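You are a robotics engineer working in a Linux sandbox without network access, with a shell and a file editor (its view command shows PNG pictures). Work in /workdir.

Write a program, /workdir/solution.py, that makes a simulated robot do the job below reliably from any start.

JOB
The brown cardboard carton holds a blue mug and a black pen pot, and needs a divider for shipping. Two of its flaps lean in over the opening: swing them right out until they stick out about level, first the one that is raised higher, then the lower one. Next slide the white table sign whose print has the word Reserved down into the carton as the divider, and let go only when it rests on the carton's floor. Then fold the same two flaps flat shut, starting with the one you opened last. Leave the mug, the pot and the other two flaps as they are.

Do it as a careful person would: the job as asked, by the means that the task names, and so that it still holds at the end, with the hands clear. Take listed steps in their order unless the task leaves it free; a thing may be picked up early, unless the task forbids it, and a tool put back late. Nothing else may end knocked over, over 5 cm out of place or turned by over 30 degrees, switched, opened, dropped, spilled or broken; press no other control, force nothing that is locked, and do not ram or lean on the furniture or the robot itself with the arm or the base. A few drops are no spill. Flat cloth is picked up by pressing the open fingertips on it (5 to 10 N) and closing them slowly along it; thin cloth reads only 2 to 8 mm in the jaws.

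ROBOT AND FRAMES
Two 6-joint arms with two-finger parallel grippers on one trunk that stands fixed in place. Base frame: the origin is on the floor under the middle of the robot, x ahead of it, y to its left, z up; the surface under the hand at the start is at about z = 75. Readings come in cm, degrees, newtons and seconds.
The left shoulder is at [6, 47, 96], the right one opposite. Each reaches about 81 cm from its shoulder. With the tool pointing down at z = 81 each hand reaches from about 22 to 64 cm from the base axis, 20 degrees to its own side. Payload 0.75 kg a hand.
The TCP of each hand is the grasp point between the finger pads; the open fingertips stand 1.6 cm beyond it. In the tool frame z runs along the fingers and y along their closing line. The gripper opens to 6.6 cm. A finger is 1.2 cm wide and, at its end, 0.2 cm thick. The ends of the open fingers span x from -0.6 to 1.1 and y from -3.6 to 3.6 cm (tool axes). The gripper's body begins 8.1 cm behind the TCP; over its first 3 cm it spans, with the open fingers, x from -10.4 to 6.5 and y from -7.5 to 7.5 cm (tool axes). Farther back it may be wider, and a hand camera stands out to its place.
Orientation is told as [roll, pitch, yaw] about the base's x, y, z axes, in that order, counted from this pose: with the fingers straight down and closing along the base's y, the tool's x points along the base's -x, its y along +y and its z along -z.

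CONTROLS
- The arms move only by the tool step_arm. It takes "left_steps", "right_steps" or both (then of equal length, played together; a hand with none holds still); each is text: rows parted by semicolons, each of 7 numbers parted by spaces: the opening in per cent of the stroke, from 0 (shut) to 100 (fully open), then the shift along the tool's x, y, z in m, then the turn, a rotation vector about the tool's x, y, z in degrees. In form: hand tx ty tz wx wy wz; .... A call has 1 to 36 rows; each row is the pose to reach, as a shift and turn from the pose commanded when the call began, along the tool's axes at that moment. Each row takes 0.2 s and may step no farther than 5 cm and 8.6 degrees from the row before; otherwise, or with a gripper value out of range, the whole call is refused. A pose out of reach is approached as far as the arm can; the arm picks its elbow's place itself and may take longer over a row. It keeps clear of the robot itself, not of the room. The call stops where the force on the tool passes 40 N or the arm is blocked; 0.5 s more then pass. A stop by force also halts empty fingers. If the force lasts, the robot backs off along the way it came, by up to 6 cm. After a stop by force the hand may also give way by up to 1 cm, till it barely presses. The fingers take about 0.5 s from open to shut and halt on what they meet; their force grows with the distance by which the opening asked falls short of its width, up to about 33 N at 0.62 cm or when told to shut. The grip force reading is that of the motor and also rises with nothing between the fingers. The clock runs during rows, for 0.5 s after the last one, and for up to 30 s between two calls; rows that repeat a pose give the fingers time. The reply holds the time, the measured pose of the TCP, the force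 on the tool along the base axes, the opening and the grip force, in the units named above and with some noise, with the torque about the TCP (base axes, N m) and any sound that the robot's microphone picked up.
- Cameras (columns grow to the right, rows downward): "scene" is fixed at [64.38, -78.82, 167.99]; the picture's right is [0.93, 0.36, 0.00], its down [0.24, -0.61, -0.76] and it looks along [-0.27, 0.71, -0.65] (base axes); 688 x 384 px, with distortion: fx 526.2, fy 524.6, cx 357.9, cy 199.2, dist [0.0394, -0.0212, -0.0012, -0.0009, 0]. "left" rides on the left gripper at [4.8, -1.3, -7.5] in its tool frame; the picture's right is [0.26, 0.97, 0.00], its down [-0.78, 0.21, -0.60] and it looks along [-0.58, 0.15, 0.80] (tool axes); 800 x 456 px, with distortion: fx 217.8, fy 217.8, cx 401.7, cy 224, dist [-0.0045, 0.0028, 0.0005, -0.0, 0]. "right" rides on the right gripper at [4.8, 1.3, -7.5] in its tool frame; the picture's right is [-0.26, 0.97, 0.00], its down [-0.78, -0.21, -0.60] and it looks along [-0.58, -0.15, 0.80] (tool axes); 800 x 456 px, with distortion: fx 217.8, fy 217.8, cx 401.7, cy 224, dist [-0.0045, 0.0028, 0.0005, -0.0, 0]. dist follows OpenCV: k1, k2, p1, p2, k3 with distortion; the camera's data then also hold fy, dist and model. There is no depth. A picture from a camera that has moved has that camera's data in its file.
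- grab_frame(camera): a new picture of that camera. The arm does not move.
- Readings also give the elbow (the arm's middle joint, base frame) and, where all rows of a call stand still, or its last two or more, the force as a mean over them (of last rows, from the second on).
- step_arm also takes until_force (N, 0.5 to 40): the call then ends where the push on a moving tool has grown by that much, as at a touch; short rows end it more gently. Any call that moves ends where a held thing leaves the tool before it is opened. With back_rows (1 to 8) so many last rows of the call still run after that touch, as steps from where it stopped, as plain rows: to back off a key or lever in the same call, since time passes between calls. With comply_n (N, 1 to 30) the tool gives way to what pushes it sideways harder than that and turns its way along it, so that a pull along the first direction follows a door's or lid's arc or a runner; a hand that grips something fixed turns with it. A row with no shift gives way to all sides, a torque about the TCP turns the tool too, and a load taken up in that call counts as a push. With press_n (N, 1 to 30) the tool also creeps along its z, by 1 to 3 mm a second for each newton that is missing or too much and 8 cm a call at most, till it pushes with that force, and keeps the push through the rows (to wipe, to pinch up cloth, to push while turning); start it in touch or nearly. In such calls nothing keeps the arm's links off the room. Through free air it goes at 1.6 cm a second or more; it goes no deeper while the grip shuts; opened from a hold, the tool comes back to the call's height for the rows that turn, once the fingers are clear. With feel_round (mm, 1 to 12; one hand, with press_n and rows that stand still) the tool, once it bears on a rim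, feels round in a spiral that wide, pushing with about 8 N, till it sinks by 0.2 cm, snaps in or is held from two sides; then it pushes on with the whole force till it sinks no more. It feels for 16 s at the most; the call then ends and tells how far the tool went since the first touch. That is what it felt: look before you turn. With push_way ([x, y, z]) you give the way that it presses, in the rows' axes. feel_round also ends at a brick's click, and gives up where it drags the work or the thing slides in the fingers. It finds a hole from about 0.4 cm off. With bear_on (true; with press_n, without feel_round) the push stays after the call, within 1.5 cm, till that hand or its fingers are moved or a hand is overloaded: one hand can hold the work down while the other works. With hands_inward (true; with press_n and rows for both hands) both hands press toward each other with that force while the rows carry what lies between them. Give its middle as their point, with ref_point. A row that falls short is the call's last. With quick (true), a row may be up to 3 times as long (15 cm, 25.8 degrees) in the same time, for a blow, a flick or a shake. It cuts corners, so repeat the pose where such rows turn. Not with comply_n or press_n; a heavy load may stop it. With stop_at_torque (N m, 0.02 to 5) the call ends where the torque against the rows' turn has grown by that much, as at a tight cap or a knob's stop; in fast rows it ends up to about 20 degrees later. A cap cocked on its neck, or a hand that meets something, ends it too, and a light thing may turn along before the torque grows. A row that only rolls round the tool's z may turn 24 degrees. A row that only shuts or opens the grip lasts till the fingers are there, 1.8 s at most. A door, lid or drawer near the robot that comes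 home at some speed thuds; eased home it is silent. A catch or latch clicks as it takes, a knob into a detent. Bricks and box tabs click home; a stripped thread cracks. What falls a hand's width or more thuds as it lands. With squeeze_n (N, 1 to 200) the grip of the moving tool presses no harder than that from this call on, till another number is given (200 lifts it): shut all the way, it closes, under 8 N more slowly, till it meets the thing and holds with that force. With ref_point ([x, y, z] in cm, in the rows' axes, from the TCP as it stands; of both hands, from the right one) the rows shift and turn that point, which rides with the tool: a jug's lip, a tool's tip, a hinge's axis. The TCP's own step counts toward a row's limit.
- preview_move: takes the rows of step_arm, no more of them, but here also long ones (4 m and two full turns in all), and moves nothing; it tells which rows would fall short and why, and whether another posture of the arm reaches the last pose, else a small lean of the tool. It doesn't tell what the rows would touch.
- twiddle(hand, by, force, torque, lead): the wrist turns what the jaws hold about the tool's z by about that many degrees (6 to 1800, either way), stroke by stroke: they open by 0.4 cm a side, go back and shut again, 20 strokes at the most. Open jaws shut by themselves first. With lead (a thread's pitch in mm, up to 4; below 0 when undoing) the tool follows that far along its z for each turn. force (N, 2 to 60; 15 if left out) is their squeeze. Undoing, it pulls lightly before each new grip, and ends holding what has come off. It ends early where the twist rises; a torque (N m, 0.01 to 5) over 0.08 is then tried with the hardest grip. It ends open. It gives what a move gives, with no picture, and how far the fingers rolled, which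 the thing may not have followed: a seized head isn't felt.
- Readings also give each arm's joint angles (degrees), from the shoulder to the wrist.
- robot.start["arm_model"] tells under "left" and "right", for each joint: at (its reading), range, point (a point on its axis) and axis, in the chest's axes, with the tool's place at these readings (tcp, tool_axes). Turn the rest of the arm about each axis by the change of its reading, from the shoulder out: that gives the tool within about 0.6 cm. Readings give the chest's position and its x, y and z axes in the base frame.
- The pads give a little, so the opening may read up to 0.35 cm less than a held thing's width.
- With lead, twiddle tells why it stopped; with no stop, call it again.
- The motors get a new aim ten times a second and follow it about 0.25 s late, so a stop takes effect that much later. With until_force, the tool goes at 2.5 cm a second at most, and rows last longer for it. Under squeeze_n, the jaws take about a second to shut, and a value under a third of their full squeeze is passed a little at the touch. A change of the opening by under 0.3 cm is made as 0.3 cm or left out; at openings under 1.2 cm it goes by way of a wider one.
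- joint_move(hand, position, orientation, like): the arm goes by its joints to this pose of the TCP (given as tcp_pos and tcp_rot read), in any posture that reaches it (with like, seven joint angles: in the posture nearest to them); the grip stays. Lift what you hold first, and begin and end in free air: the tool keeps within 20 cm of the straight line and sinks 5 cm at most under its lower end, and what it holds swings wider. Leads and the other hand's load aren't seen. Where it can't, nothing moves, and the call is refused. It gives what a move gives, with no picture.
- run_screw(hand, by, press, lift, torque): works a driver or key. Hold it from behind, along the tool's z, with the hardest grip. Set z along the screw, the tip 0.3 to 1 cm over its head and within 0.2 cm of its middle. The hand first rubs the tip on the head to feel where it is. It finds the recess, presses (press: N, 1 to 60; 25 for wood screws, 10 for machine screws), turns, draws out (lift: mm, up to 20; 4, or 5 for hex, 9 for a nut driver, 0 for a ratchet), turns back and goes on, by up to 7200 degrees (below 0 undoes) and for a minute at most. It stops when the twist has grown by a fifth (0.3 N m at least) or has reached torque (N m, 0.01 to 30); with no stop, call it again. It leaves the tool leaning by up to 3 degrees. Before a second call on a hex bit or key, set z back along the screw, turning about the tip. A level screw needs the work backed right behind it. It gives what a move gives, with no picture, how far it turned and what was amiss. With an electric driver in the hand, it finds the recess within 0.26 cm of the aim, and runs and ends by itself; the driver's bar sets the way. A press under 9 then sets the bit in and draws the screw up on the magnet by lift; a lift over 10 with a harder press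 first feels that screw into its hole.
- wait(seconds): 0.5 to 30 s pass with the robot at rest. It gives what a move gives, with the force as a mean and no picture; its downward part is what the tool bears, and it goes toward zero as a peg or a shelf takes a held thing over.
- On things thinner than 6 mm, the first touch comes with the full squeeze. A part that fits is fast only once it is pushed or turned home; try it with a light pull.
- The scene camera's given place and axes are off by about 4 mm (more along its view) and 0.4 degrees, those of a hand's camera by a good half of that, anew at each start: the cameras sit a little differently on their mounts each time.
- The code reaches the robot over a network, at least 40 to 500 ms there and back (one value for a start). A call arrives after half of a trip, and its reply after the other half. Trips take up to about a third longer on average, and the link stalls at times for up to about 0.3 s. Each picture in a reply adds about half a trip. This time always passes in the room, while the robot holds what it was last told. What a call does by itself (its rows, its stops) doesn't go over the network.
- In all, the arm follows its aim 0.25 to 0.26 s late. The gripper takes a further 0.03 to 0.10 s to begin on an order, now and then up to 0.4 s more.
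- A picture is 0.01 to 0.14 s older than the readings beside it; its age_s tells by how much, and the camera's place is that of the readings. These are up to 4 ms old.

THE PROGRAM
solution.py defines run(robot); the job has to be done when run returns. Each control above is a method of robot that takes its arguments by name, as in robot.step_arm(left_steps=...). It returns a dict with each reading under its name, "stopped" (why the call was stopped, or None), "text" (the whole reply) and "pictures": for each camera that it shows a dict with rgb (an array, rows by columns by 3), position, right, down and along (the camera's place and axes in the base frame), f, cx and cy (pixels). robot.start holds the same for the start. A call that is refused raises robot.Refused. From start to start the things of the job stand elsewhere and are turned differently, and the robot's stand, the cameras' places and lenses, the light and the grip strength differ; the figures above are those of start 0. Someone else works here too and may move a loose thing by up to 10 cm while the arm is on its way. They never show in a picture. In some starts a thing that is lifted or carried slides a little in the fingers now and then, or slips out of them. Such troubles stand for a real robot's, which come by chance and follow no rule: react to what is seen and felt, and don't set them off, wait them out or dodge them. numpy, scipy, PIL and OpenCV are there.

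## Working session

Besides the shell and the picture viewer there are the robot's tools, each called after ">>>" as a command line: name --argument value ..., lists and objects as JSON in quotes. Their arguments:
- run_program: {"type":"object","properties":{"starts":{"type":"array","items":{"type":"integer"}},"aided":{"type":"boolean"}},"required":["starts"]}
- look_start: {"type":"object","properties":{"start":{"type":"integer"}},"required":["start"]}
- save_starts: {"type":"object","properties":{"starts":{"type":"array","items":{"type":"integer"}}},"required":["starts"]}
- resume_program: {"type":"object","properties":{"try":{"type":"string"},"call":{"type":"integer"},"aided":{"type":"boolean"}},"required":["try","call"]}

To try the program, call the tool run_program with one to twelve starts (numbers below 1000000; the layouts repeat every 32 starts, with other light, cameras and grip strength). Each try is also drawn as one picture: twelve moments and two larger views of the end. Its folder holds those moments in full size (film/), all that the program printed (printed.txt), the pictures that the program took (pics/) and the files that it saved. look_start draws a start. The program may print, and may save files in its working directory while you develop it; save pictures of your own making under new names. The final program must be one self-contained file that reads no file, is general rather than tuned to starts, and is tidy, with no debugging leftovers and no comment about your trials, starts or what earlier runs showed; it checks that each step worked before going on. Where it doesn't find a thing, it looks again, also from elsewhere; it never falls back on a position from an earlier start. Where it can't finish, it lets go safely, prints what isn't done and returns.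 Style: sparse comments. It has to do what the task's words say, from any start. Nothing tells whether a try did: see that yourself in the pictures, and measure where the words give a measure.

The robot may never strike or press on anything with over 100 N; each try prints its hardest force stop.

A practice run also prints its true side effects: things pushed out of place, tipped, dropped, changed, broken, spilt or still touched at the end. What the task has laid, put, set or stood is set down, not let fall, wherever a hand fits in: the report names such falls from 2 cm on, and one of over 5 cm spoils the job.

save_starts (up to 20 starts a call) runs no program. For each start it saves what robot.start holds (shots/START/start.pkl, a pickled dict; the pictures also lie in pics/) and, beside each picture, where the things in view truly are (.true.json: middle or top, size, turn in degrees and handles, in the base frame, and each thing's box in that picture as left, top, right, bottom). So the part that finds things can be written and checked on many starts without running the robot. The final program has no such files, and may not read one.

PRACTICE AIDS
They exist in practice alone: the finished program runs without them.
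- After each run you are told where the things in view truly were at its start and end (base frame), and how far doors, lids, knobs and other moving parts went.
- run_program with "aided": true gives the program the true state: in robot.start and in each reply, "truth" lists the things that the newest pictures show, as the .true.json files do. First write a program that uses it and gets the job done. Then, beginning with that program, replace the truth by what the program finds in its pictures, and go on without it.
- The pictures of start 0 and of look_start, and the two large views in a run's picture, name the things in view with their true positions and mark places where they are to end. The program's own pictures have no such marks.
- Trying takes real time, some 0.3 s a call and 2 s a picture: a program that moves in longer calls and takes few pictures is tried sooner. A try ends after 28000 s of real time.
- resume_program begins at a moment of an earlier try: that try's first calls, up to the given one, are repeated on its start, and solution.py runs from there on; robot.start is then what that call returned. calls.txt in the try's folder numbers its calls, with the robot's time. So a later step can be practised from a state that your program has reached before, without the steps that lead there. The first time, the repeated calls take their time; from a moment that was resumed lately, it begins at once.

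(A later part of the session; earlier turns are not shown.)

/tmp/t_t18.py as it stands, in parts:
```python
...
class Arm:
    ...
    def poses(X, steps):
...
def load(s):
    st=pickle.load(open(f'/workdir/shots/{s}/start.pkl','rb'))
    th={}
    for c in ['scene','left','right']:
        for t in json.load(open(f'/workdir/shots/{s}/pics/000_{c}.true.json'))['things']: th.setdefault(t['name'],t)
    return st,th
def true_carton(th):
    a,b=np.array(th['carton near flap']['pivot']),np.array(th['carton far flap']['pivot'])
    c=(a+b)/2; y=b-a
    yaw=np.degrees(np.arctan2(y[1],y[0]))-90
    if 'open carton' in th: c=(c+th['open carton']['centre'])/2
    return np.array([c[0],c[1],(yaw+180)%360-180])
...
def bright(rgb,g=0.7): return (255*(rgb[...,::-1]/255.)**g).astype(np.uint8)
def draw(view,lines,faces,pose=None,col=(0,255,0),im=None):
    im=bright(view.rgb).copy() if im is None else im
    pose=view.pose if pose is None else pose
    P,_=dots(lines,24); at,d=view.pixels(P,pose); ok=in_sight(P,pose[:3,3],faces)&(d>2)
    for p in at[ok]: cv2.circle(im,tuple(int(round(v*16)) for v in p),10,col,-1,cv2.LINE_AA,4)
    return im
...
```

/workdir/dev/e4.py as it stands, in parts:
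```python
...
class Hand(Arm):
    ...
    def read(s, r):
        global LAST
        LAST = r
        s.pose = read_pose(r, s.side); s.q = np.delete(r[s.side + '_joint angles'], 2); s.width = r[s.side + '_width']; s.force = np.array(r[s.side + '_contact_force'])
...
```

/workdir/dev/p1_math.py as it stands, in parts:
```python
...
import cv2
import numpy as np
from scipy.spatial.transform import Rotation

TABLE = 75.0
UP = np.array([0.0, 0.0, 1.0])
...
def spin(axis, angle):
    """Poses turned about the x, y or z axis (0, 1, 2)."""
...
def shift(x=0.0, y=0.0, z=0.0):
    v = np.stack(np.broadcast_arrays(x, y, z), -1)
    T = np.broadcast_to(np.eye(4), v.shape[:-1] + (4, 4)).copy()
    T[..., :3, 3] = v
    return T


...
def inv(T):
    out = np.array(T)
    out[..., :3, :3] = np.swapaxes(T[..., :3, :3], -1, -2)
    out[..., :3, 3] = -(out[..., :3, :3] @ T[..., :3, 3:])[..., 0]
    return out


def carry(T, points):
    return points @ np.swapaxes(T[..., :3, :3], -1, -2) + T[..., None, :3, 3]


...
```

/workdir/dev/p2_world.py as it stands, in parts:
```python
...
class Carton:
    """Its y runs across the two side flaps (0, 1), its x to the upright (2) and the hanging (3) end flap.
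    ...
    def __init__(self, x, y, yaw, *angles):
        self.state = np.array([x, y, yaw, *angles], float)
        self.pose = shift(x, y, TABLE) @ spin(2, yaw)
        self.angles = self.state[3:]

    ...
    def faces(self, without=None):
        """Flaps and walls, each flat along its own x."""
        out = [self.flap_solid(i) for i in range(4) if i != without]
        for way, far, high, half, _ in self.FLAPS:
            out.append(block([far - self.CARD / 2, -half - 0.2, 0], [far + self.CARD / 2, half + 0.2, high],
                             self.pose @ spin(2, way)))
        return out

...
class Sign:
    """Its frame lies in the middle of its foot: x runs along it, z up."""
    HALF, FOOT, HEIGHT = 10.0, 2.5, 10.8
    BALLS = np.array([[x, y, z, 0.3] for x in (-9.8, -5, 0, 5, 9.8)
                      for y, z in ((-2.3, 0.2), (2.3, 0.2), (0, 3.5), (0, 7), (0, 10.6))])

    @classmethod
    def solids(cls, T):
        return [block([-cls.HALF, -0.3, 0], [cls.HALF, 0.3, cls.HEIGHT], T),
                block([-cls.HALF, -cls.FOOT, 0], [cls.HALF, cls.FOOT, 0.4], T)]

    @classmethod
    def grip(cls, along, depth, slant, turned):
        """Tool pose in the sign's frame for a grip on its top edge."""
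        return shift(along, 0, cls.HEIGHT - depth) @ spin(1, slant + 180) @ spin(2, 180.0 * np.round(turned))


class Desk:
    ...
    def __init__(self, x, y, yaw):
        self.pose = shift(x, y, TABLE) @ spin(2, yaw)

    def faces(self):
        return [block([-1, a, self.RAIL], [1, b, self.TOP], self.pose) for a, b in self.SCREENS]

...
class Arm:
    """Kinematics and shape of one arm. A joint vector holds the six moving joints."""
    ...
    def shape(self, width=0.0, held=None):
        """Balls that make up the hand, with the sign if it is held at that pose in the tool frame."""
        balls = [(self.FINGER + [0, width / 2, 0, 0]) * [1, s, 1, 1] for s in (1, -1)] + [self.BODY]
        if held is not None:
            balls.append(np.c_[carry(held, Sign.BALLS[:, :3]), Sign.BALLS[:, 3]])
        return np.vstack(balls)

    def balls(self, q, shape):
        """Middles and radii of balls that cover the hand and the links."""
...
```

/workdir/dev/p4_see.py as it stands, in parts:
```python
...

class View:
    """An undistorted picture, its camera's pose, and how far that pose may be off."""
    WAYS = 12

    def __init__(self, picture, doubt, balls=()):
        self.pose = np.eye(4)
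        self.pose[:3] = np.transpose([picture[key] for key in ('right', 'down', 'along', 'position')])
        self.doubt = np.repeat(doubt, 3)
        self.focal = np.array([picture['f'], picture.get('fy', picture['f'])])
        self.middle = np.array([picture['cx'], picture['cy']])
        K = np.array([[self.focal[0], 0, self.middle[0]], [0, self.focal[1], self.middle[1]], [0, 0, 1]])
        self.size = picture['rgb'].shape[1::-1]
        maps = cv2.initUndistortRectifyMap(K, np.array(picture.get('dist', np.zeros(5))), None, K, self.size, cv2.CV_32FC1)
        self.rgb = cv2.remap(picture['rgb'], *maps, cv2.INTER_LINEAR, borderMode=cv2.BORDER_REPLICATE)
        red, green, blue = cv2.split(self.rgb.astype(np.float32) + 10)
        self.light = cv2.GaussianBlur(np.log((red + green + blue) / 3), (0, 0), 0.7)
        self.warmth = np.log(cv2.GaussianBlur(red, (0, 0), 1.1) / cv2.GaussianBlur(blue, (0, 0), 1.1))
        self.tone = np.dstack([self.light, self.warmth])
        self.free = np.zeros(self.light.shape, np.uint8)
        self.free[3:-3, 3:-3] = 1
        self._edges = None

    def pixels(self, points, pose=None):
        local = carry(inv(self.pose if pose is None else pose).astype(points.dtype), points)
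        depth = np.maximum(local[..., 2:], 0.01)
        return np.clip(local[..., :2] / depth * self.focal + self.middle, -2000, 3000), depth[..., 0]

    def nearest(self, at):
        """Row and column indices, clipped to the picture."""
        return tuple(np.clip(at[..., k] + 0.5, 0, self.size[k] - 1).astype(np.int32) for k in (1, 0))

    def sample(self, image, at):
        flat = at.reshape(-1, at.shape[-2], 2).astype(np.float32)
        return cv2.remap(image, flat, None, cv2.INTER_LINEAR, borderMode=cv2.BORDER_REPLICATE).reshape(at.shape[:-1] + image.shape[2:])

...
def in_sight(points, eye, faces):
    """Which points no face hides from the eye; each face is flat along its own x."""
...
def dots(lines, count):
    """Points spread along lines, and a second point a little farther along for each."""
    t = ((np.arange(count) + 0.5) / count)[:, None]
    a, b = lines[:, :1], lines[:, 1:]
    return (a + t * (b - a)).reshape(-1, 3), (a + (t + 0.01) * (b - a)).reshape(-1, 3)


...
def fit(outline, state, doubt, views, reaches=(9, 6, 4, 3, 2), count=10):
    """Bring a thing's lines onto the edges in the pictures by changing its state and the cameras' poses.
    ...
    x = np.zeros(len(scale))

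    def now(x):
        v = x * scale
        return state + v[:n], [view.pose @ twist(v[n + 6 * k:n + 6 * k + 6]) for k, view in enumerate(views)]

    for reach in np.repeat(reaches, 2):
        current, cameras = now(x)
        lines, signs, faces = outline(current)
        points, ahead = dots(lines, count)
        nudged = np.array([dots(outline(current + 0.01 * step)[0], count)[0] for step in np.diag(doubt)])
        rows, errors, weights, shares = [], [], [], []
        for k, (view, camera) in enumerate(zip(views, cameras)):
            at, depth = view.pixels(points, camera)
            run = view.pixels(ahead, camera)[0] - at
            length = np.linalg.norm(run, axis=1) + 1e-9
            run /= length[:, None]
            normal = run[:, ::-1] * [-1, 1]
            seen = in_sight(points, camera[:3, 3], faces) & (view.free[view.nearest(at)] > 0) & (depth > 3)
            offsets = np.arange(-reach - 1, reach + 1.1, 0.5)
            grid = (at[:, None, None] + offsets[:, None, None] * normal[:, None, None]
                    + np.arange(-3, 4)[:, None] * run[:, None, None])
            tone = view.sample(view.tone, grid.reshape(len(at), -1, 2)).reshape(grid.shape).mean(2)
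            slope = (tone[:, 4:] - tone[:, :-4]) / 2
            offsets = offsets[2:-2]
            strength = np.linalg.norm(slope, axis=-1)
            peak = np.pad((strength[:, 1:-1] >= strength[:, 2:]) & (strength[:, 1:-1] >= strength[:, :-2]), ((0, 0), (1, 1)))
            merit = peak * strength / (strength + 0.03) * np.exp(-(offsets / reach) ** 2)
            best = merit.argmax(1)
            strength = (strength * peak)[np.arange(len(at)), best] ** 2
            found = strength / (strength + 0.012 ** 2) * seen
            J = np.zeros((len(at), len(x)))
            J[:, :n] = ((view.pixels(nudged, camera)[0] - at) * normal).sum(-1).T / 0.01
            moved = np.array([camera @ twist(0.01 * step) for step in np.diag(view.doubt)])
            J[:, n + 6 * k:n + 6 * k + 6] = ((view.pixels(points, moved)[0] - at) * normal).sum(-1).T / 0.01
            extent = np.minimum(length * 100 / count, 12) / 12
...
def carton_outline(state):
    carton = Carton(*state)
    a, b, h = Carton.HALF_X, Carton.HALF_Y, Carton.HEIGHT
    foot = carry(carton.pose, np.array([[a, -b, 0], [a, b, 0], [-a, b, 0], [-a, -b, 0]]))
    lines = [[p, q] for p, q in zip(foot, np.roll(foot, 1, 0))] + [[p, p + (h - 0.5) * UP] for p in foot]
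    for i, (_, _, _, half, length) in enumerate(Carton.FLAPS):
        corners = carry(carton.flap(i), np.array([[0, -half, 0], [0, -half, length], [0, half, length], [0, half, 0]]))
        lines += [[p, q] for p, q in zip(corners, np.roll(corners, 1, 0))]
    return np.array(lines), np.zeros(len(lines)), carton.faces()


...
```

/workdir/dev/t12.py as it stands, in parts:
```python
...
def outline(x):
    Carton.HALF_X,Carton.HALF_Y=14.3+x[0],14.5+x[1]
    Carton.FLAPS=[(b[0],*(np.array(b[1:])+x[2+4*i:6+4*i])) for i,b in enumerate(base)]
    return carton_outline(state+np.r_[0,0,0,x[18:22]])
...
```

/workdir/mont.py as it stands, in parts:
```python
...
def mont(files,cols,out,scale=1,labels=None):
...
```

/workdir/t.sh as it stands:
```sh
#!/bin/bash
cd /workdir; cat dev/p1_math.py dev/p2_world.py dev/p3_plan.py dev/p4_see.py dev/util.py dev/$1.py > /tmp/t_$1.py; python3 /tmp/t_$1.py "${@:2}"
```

View /workdir/pics/o.png

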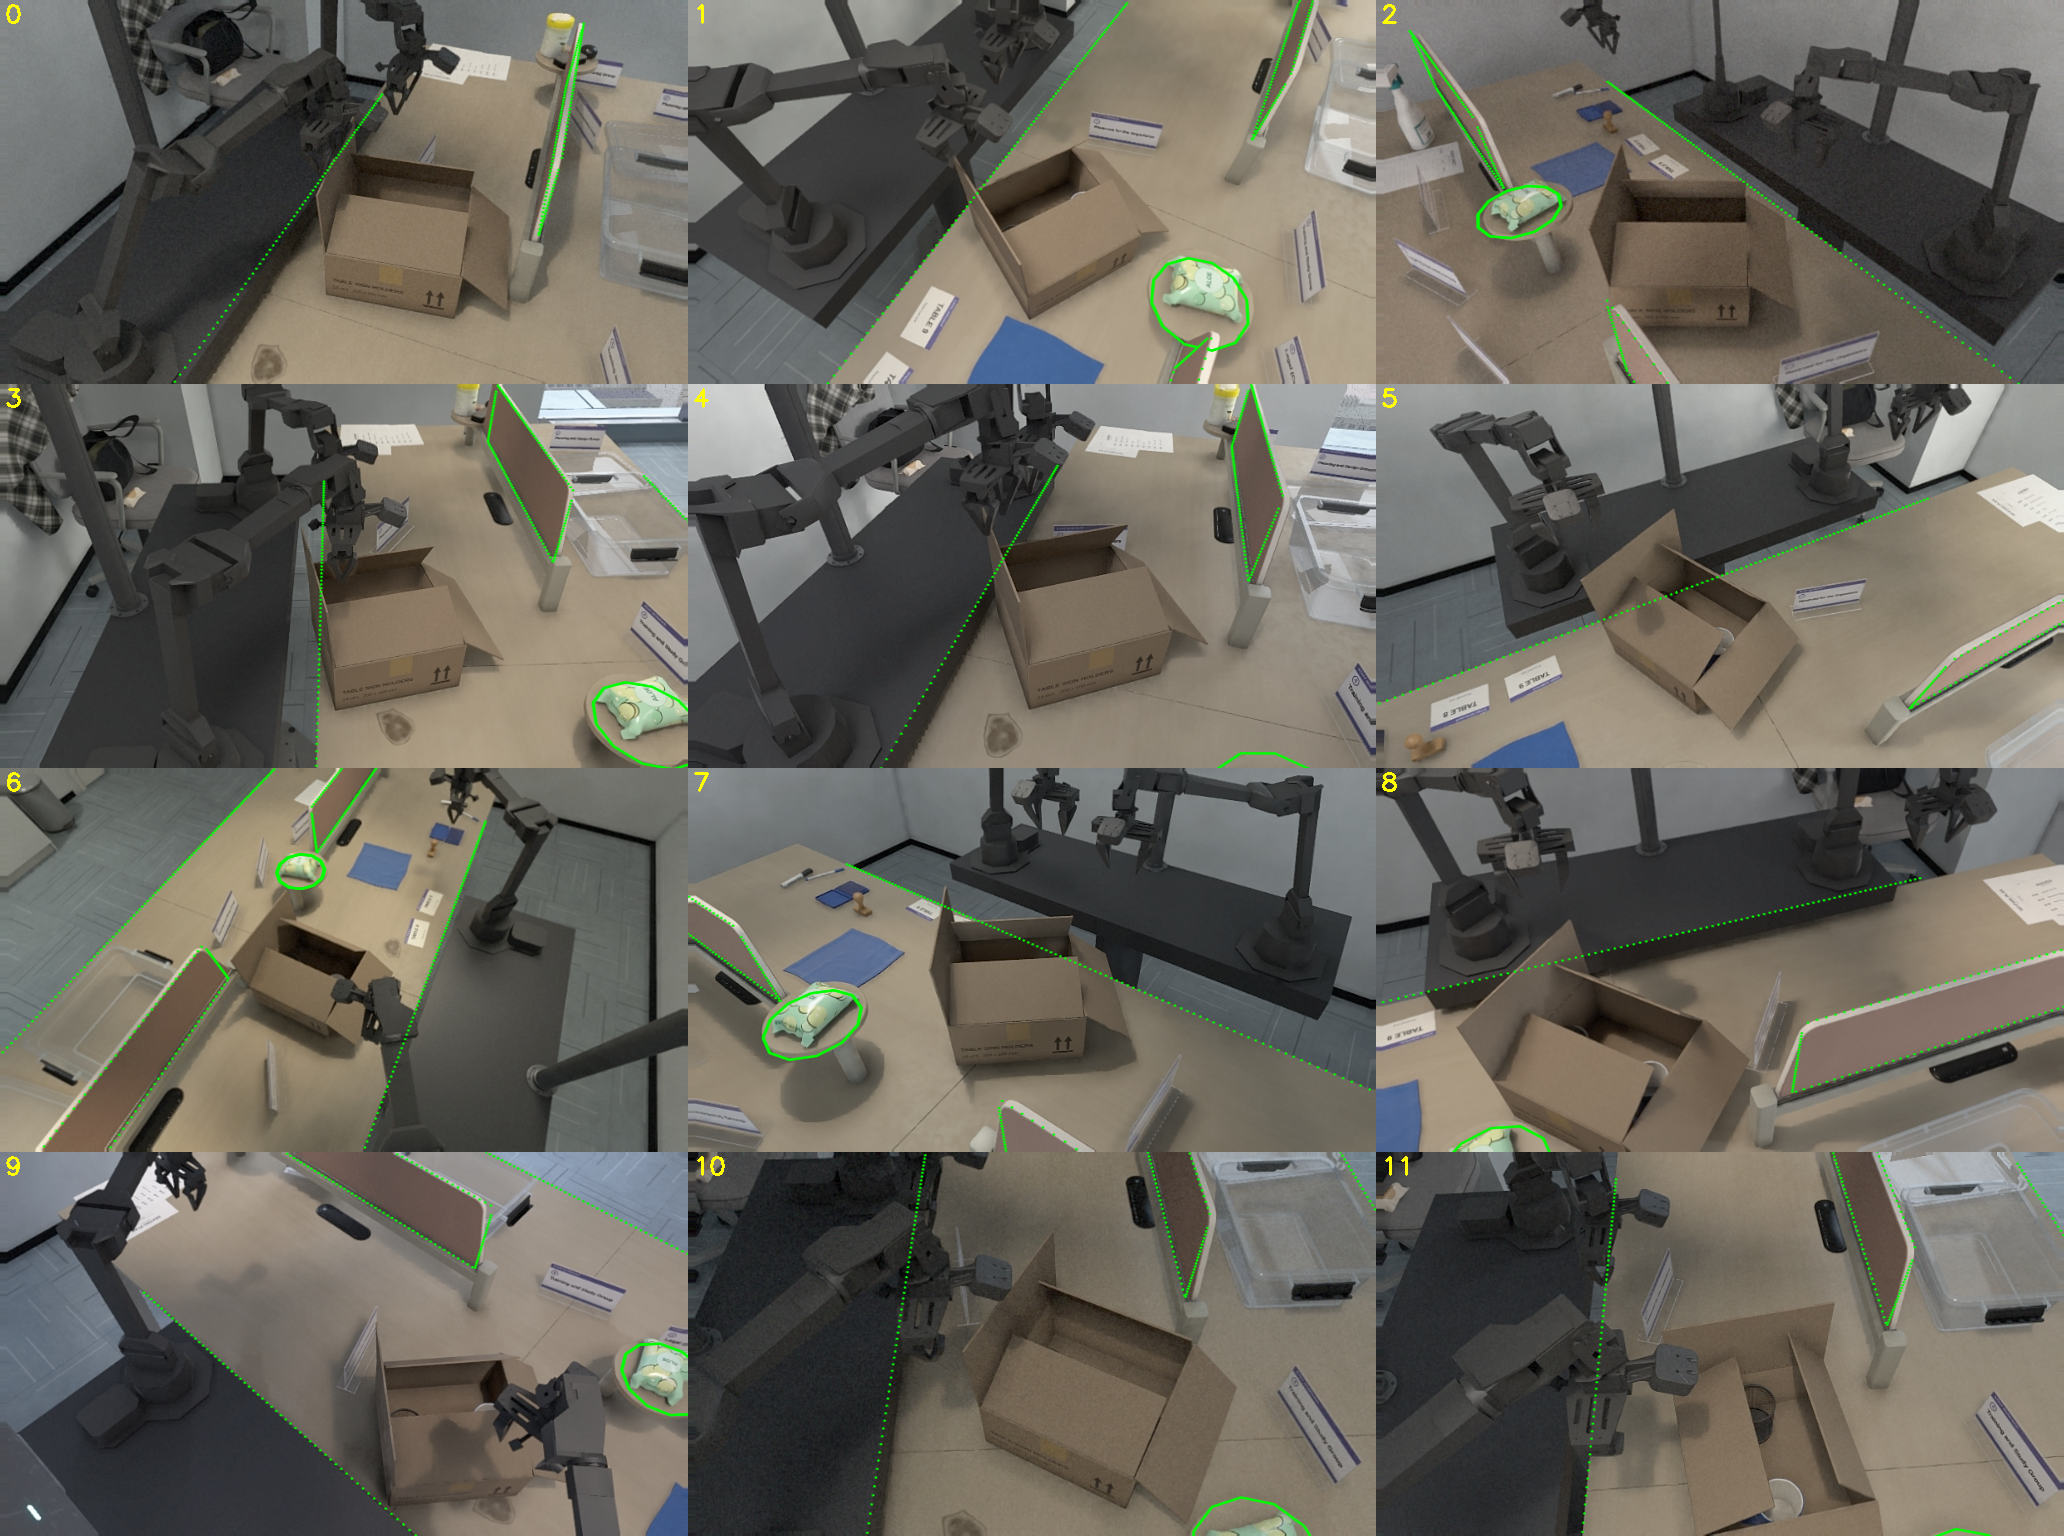

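```bash
cd /workdir; python3 - <<'E'
s=open('dev/p4_see.py').read()
s=s.replace('''    def __init__(self, picture, doubt, balls=()):
        self.pose = np.eye(4)
        self.pose[:3] = np.transpose([picture[key] for key in ('right', 'down', 'along', 'position')])
        self.doubt = np.repeat(doubt, 3)
''','''    def __init__(self, picture, doubt, pose=None):
        self.pose = camera_pose(picture) if pose is None else pose
        self.doubt = np.repeat(doubt, 3)
''')
s=s.replace('''class View:
''','''def camera_pose(picture):
    T = shift(*picture['position'])
    T[:3, :3] = Rotation.from_matrix(np.transpose([picture[key] for key in ('right', 'down', 'along')])).as_matrix()
    return T


class View:
''')
s=s.replace('''    def pixels(self, points, pose=None):''','''    def hide(self, middles, radii):
        """Leave out the parts of the picture that these balls cover."""
        u, v = np.meshgrid(*(np.arange(1.5, n, 4) for n in self.size))
        rays = np.dstack([(np.dstack([u, v]) - self.middle) / self.focal, np.ones_like(u)])
        local = carry(inv(self.pose), middles)
        far = np.linalg.norm(local, axis=1)
        outside = far > radii + 1.5
        cosines = rays @ (local / far[:, None])[outside].T / np.linalg.norm(rays, axis=2, keepdims=True)
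        covered = (cosines > np.sqrt(1 - (radii / far)[outside] ** 2)).any(2)
        self.free[cv2.resize(covered.astype(np.uint8), self.size, interpolation=cv2.INTER_NEAREST) > 0] = 0

    def pixels(self, points, pose=None):''')
s=s.replace('''        lines, signs, faces = outline(current)
        points, ahead = dots(lines, count)
''','''        lines, darker, faces = outline(current)
        points, ahead = dots(lines, count)
        darker = points + np.repeat(darker, count, 0)
''')
s=s.replace('''            merit = peak * strength''','''            polarity = ((view.pixels(darker, camera)[0] - at) * normal).sum(1, keepdims=True)
            peak &= polarity * slope[..., 0] < 1e-9
            merit = peak * strength''')
s=s.replace('np.zeros(len(lines))','np.zeros((len(lines), 3))')
s+='''

def sign_outline(T, faces):
    """The borders of the sign's card and of its two bands."""
    a, (z0, z1, z2, z3) = Sign.HALF, Sign.BANDS
    lines = [([x, 0, z], [0, 0, z]) for z in Sign.BANDS for x in (-a, a)]
    lines += [([x, 0, low], [x, 0, high]) for x in (-a, a) for low, high in ((z0, 5.6), (5.6, z3))]
    darker = np.outer([1, 1, -1, -1, 1, 1, -1, -1, 0, 0, 0, 0], 0.1 * T[:3, 2])
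    return carry(T, np.array(lines, float)), darker, faces


def sign_score(view, poses, faces):
    """How much of a white card between two purple bands the picture shows at each pose."""
    columns = np.array([-11.5, -9.3, -6.2, -3.1, 0, 3.1, 6.2, 9.3, 11.5])
    rows = np.array([np.mean(Sign.BANDS[:2]), 3.2, 7.4, np.mean(Sign.BANDS[2:])])
    points = np.stack(np.broadcast_arrays(columns[:, None], 0, rows), -1).reshape(-1, 3)
    at, depth = view.pixels(points.astype(np.float32), (inv(poses) @ view.pose).astype(np.float32))
    at = at.reshape(len(poses), len(columns), len(rows), 2)
    light, warmth = np.moveaxis(view.tone[view.nearest(at)], -1, 0)
    darker, bluer = (v[..., [1, 2]] - v[..., [0, 3]] for v in (light, warmth))
    band = np.clip(np.minimum(darker / 0.45, bluer / 0.12 + 0.2), -0.3, 1).mean(-1)
    plain = np.abs(light[..., 1] - light[..., 2]) + 2 * np.abs(warmth[..., 1] - warmth[..., 2])
    band *= np.clip(1.5 - 2.5 * plain, 0, 1) * np.clip((view.white + 0.25 - warmth[..., 1:3].mean(-1)) / 0.15, 0, 1)
    worth = np.where(np.abs(columns) < Sign.HALF, band - 0.25, -np.maximum(band, 0))
    along, up = at[:, -1, 1] - at[:, 0, 1], at[:, 4, 3] - at[:, 4, 0]
    tall = np.abs(along[:, 0] * up[:, 1] - along[:, 1] * up[:, 0]) / (np.hypot(*along.T) + 1e-6)
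    worth *= view.free[view.nearest(at)].all(-1) * np.clip((tall - 5) / 15, 0, 1)[:, None]
    hopeful = np.flatnonzero(np.abs(worth).sum(1) > 0.3) if len(poses) < 3000 else np.flatnonzero(worth.max(1) > 0.2)
    worth[hopeful] *= in_sight(carry(poses[hopeful], points[1::4]), view.pose[:3, 3], faces)
    return worth.sum(1)


def word_match(view, T, word='Reserved'):
    """How well some part of the sign's line of print matches the word."""
    side = np.sign((view.pose[:3, 3] - T[:3, 3]) @ T[:3, 1])
    x, z = np.meshgrid(np.arange(-10, 10, 0.1) * -side, np.arange(6.9, 3.6, -0.1))
    strip = view.sample(view.light, view.pixels(carry(T, np.dstack([x, 0 * x, z]).reshape(-1, 3)))[0]).reshape(x.shape)
    font = ImageFont.load_default(80)
    page = Image.new('L', (int(font.getlength(word)) + 24, 88), 255)
    ImageDraw.Draw(page).text((12, 72), word, 0, font, 'ls', stroke_width=1)

    def detail(image):
        image = cv2.GaussianBlur(image, (0, 0), 0.9)
        return image - cv2.blur(image, (15, 1))

    best = -1.0
    for width in np.geomspace(45, 85, 28):
        size = round(width), round(width * page.height / page.width)
        ink = cv2.resize(np.array(page, np.float32), size, interpolation=cv2.INTER_AREA)
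        best = max(best, cv2.matchTemplate(detail(strip), detail(ink), cv2.TM_CCOEFF_NORMED).max())
    return best
'''
s=s.replace('''        self.free = np.zeros(''','''        self.white = np.percentile(self.warmth[self.light > np.median(self.light)], 25)
        self.free = np.zeros(''')
open('dev/p4_see.py','w').write(s)
s=open('dev/p1_math.py').read()
s=s.replace('import numpy as np\n','import numpy as np\nfrom PIL import Image, ImageDraw, ImageFont\nfrom scipy.optimize import least_squares\n')
open('dev/p1_math.py','w').write(s)
s=open('dev/p2_world.py').read()
s=s.replace('''    HALF, FOOT, HEIGHT = 10.0, 2.5, 10.8
''','''    HALF, FOOT, HEIGHT = 10.0, 2.5, 10.8
    BANDS = (0.6, 1.6, 9.0, 10.6)
''')
open('dev/p2_world.py','w').write(s)
E
cat > dev/t19.py <<'E'
import time
np.set_printoptions(linewidth=200,precision=1,suppress=True)
ims=[]
gx,gy=[g.ravel() for g in np.meshgrid(np.arange(22,110,1.),np.arange(-60,70,1.))]
yaws=np.arange(0,180,6.)
for s in range(32):
    st,th=load(s); tc=true_carton(th); C=Carton(*tc,-35,-60,3,128)
    v=View(st['pictures']['scene'],(0.4,0.4))
    for side in ('left','right'):
        a=Arm(st,side); v.hide(*a.balls(np.delete(st[side+'_joint angles'],2),a.shape(6.6)))
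    t0=time.time()
    sc=np.array([sign_score(v,shift(gx,gy,75)@spin(2,y),C.faces()) for y in yaws])
    g=th['table sign']; im=bright(v.rgb).copy(); im[v.free==0]//=2; out=[]
    for n in range(3):
        k,j=np.unravel_index(sc.argmax(),sc.shape); p=np.array([gx[j],gy[j],yaws[k]]); top=sc.max()
        sc[:,np.hypot(gx-p[0],gy-p[1])<12]=-9
        pose=lambda x: shift(x[0],x[1],75)@spin(2,x[2])
        x,sd,cams,sh=fit(lambda x:sign_outline(pose(x),C.faces()),p,np.array([2,2,6.]),[v],reaches=(3,2,2))
        e=x-[*g['centre'][:2],g['yaw']]; e[2]=(e[2]+90)%180-90
        true=np.hypot(*e[:2])<8
        out.append('%s%.1f %s sh %.2f w %.2f'%('*' if true else ' ',top,e if true else x,sh[0,0]/(sh[0,1]+1e-6),word_match(View(st['pictures']['scene'],(1,1),cams[0]),pose(x))))
        if top>1.5: draw(v,sign_outline(pose(x),[])[0],[],cams[0],im=im)
    print(s,' | '.join(out),'white %.2f'%v.white,'%.1fs'%(time.time()-t0)); ims.append(im)
mont(ims[:12],3,'pics/o.png',1,range(12))
E
./t.sh t19
```

```text
0  0.3 [ 90.3 -15.7 104.2] sh 0.99 w 0.40 |  0.0 [108.8  49.  126.1] sh 0.21 w 0.29 |  0.0 [ 22. -60.   0.] sh 0.00 w 0.34 white -0.04 2.0s
1 *4.1 [-0.2  1.3 -0.1] sh 1.00 w 0.40 |  1.5 [104.8   7.1 103.7] sh 0.86 w 0.41 |  0.5 [108.9 -27.2 118. ] sh 0.86 w 0.43 white 0.12 2.4s
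2 *2.3 [-1.6  1.1  0.1] sh 0.87 w 0.43 |  0.4 [ 60.2  37.9 160.5] sh 0.58 w 0.42 |  0.2 [ 39.   52.9 114.3] sh 0.26 w 0.37 white 0.03 2.4s
3  3.7 [105.1 -15.1 103.8] sh 1.00 w 0.46 |  0.8 [103.2 -26.8  72.2] sh 0.34 w 0.36 |  0.3 [101.9  -3.3 106.5] sh 0.45 w 0.37 white 0.02 2.4s
4  1.2 [ 94.  -14.5  96.4] sh 0.56 w 0.38 |  0.8 [101.7  -5.4  23.9] sh 0.37 w 0.43 |  0.2 [ 90.    0.  113.5] sh 0.31 w 0.36 white -0.01 2.5s
5 *1.9 [ 0.3  0.1 -0.5] sh 0.99 w 0.40 |  0.4 [ 34.2 -58.1  94.8] sh 0.28 w 0.42 |  0.3 [42.7  8.  82.9] sh 0.46 w 0.36 white 0.00 2.6s
6  0.0 [ 32.7 -10.9  -0.1] sh 0.71 w 0.43 |  0.0 [26.5 -0.1  0.1] sh 0.54 w 0.37 |  0.0 [102.   17.1   1.8] sh 0.34 w 0.29 white 0.06 2.3s
7  0.5 [ 38.  -40.9 107.7] sh 0.27 w 0.45 |  0.1 [75.1 45.  47.9] sh 0.40 w 0.42 |  0.0 [109.   -2.1   0.2] sh 0.06 w 0.37 white -0.07 2.3s
8  0.0 [ 61.9 -59.6  -0.8] sh 0.37 w 0.21 |  0.0 [ 74. -60.   0.] sh 0.00 w 0.34 |  0.0 [ 86. -60.   0.] sh 0.00 w 0.26 white -0.02 2.3s
9  4.3 [ 99.2  -9.4 103.5] sh 0.99 w 0.45 |  0.8 [80.3 60.1 89.8] sh 0.27 w 0.37 |  0.6 [101.9 -21.1 102.7] sh 0.40 w 0.40 white -0.04 2.4s
10  3.7 [ 94.9 -18.9 103.5] sh 0.88 w 0.45 |  1.2 [ 98.  -31.  104.1] sh 0.65 w 0.41 | *0.5 [  0.   -7.6 -24.6] sh 0.43 w 0.48 white 0.19 2.3s
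11  4.1 [101.1 -23.2 103.9] sh 0.86 w 0.44 |  1.1 [103.  -35.1  96.5] sh 0.59 w 0.45 |  1.1 [ 98.1 -10.9 102.1] sh 0.58 w 0.43 white 0.15 2.3s
12  0.6 [ 64.4 -54.1 132.3] sh 0.31 w 0.36 |  0.0 [109.    0.6   0.5] sh 0.25 w 0.41 |  0.0 [99.   9.  -0.1] sh 0.07 w 0.39 white 0.07 2.4s
13  2.7 [ 95.   -3.9 105.5] sh 0.86 w 0.40 | *1.8 [-5.1  0.5  3.6] sh 0.66 w 0.37 |  0.4 [ 48.9  27.  162.5] sh 0.58 w 0.39 white 0.10 2.2s
14  1.6 [ 99.9   0.4 104.8] sh 0.98 w 0.46 | *1.2 [-0.6  1.3 -8. ] sh 0.91 w 0.42 |  0.7 [105.9  13.1  24.3] sh 0.55 w 0.36 white 0.09 2.3s
15  1.6 [105.2 -25.3 104.7] sh 0.95 w 0.38 |  1.0 [85.3 45.8 91.9] sh 0.52 w 0.40 | *0.8 [ 0.1 -0.8  0.4] sh 0.96 w 0.45 white 0.26 2.4s
16  0.0 [ 66.9 -60.   -0. ] sh 0.14 w 0.25 |  0.0 [ 79. -60.   0.] sh 0.00 w 0.37 |  0.0 [ 91. -60.   0.] sh 0.00 w 0.34 white 0.12 2.6s
17  4.8 [100.9 -19.4 103.7] sh 1.00 w 0.40 |  1.5 [104.9 -54.1 115.4] sh 0.79 w 0.50 |  0.8 [81.3 50.6 90.2] sh 0.37 w 0.29 white 0.12 2.5s
18  0.0 [ 98.1 -59.8   0.2] sh 0.29 w 0.31 |  0.0 [109. -55.   0.] sh 0.00 w 0.26 |  0.0 [ 97.  -47.9  -0.1] sh 0.24 w 0.30 white -0.09 2.6s
19  1.2 [ 59.1 -43.3  -0.2] sh 0.29 w 0.39 |  1.1 [24.3 26.  90.1] sh 0.39 w 0.39 |  0.9 [24.3 14.2 89.8] sh 0.39 w 0.40 white 0.25 3.0s
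20  0.4 [ 41.2 -28.  173.9] sh 0.40 w 0.37 |  0.4 [ 51.8 -48.3  -0.1] sh 0.26 w 0.40 |  0.1 [ 23.1 -33.  102.5] sh 0.13 w 0.25 white 0.30 2.5s
21 *3.2 [ 0.4  0.2 -1.1] sh 0.99 w 0.39 |  0.6 [ 93.1  69.  114. ] sh 0.63 w 0.42 |  0.2 [34.1 25.4  0.2] sh 0.16 w 0.33 white 0.16 2.4s
22 *3.5 [-1.4  2.7  0.3] sh 0.85 w 0.40 |  0.6 [ 33.1   9.7 114.6] sh 0.34 w 0.34 |  0.3 [37.5 31.9 48.8] sh 0.31 w 0.40 white -0.05 2.3s
23 *1.1 [-0.6 -0.7  1.1] sh 0.98 w 0.50 |  0.0 [109.   19.   -0.1] sh 0.06 w 0.36 |  0.0 [98.2 24.2 -0.3] sh 0.28 w 0.41 white -0.14 2.3s
24 *2.3 [0.1 0.6 0.2] sh 1.00 w 0.44 |  2.2 [ 95.3 -14.2 102.4] sh 0.98 w 0.44 |  1.1 [92.9 -1.9 96.8] sh 0.42 w 0.51 white -0.00 2.4s
25 *4.3 [ 0.7 -0.4  0.7] sh 1.00 w 0.55 |  1.3 [42.  25.7 82.1] sh 0.57 w 0.55 |  0.7 [47.  50.1 73.8] sh 0.36 w 0.40 white 0.01 2.3s
26  0.4 [23.9 42.  90.3] sh 0.31 w 0.39 |  0.3 [ 35.  -29.4   6.3] sh 0.49 w 0.47 |  0.3 [ 47.  -29.8 143.9] sh 0.48 w 0.44 white 0.06 2.4s
27  1.3 [105.1 -16.3 103.9] sh 0.80 w 0.37 | *0.8 [-3.4  0.6 -0.1] sh 0.79 w 0.37 |  0.4 [ 38.3 -48.3  36.6] sh 0.49 w 0.47 white 0.07 2.4s
28  0.7 [ 90.   68.7 113.5] sh 0.78 w 0.31 |  0.2 [28.  31.  77.9] sh 0.24 w 0.38 |  0.1 [107.1 -10.8  18. ] sh 0.22 w 0.43 white -0.06 2.3s
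29  3.2 [ 99.9 -22.1 104.4] sh 0.82 w 0.38 |  2.1 [100.8 -47.8 115. ] sh 0.78 w 0.44 |  0.7 [ 96.9 -10.  103.2] sh 0.55 w 0.40 white 0.04 2.2s
30 *3.1 [1.7 0.6 0.3] sh 0.82 w 0.43 |  0.4 [ 33.1 -60.1  94.1] sh 0.36 w 0.42 |  0.2 [ 99.   68.2 155.8] sh 0.32 w 0.44 white -0.01 2.3s
31 *0.2 [-1.2  0.7  0.9] sh 0.84 w 0.48 |  0.0 [108.   37.2  -0.1] sh 0.11 w 0.31 |  0.0 [96.2 44.   0.2] sh 0.18 w 0.43 white 0.06 2.2s
```

```bash
cd /workdir; cat > dev/t20.py <<'E'
ims=[]
for s in (0,6,7,8,12,15,16,19,27,31,23,26):
    st,th=load(s); v=View(st['pictures']['scene'],(0.4,0.4)); g=th['table sign']
    at=v.pixels(np.array([g['centre']]))[0][0].round().astype(int)
    r,gr,b=cv2.split(np.log(cv2.GaussianBlur(v.rgb.astype(np.float32),(0,0),0.8)+10))
    m=1.0*(b-gr)+0.6*(r-gr)
    ridge=cv2.morphologyEx(m,cv2.MORPH_TOPHAT,np.ones((13,13),np.uint8))
    dark=cv2.morphologyEx(v.light,cv2.MORPH_BLACKHAT,np.ones((13,13),np.uint8))
    def crop(im):
        im=cv2.copyMakeBorder(im,80,80,80,80,0); return cv2.resize(im[at[1]+30:at[1]+130,at[0]+10:at[0]+150],None,fx=2.2,fy=2.2,interpolation=cv2.INTER_NEAREST)
    gray=lambda a: np.dstack([np.clip(a*255,0,255).astype(np.uint8)]*3)
    ims+=[crop(bright(v.rgb)),crop(gray(ridge/0.25)),crop(gray(dark/0.7))]
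mont(ims,6,'pics/o.png')
E
./t.sh t20
```

```text
(no output)
```

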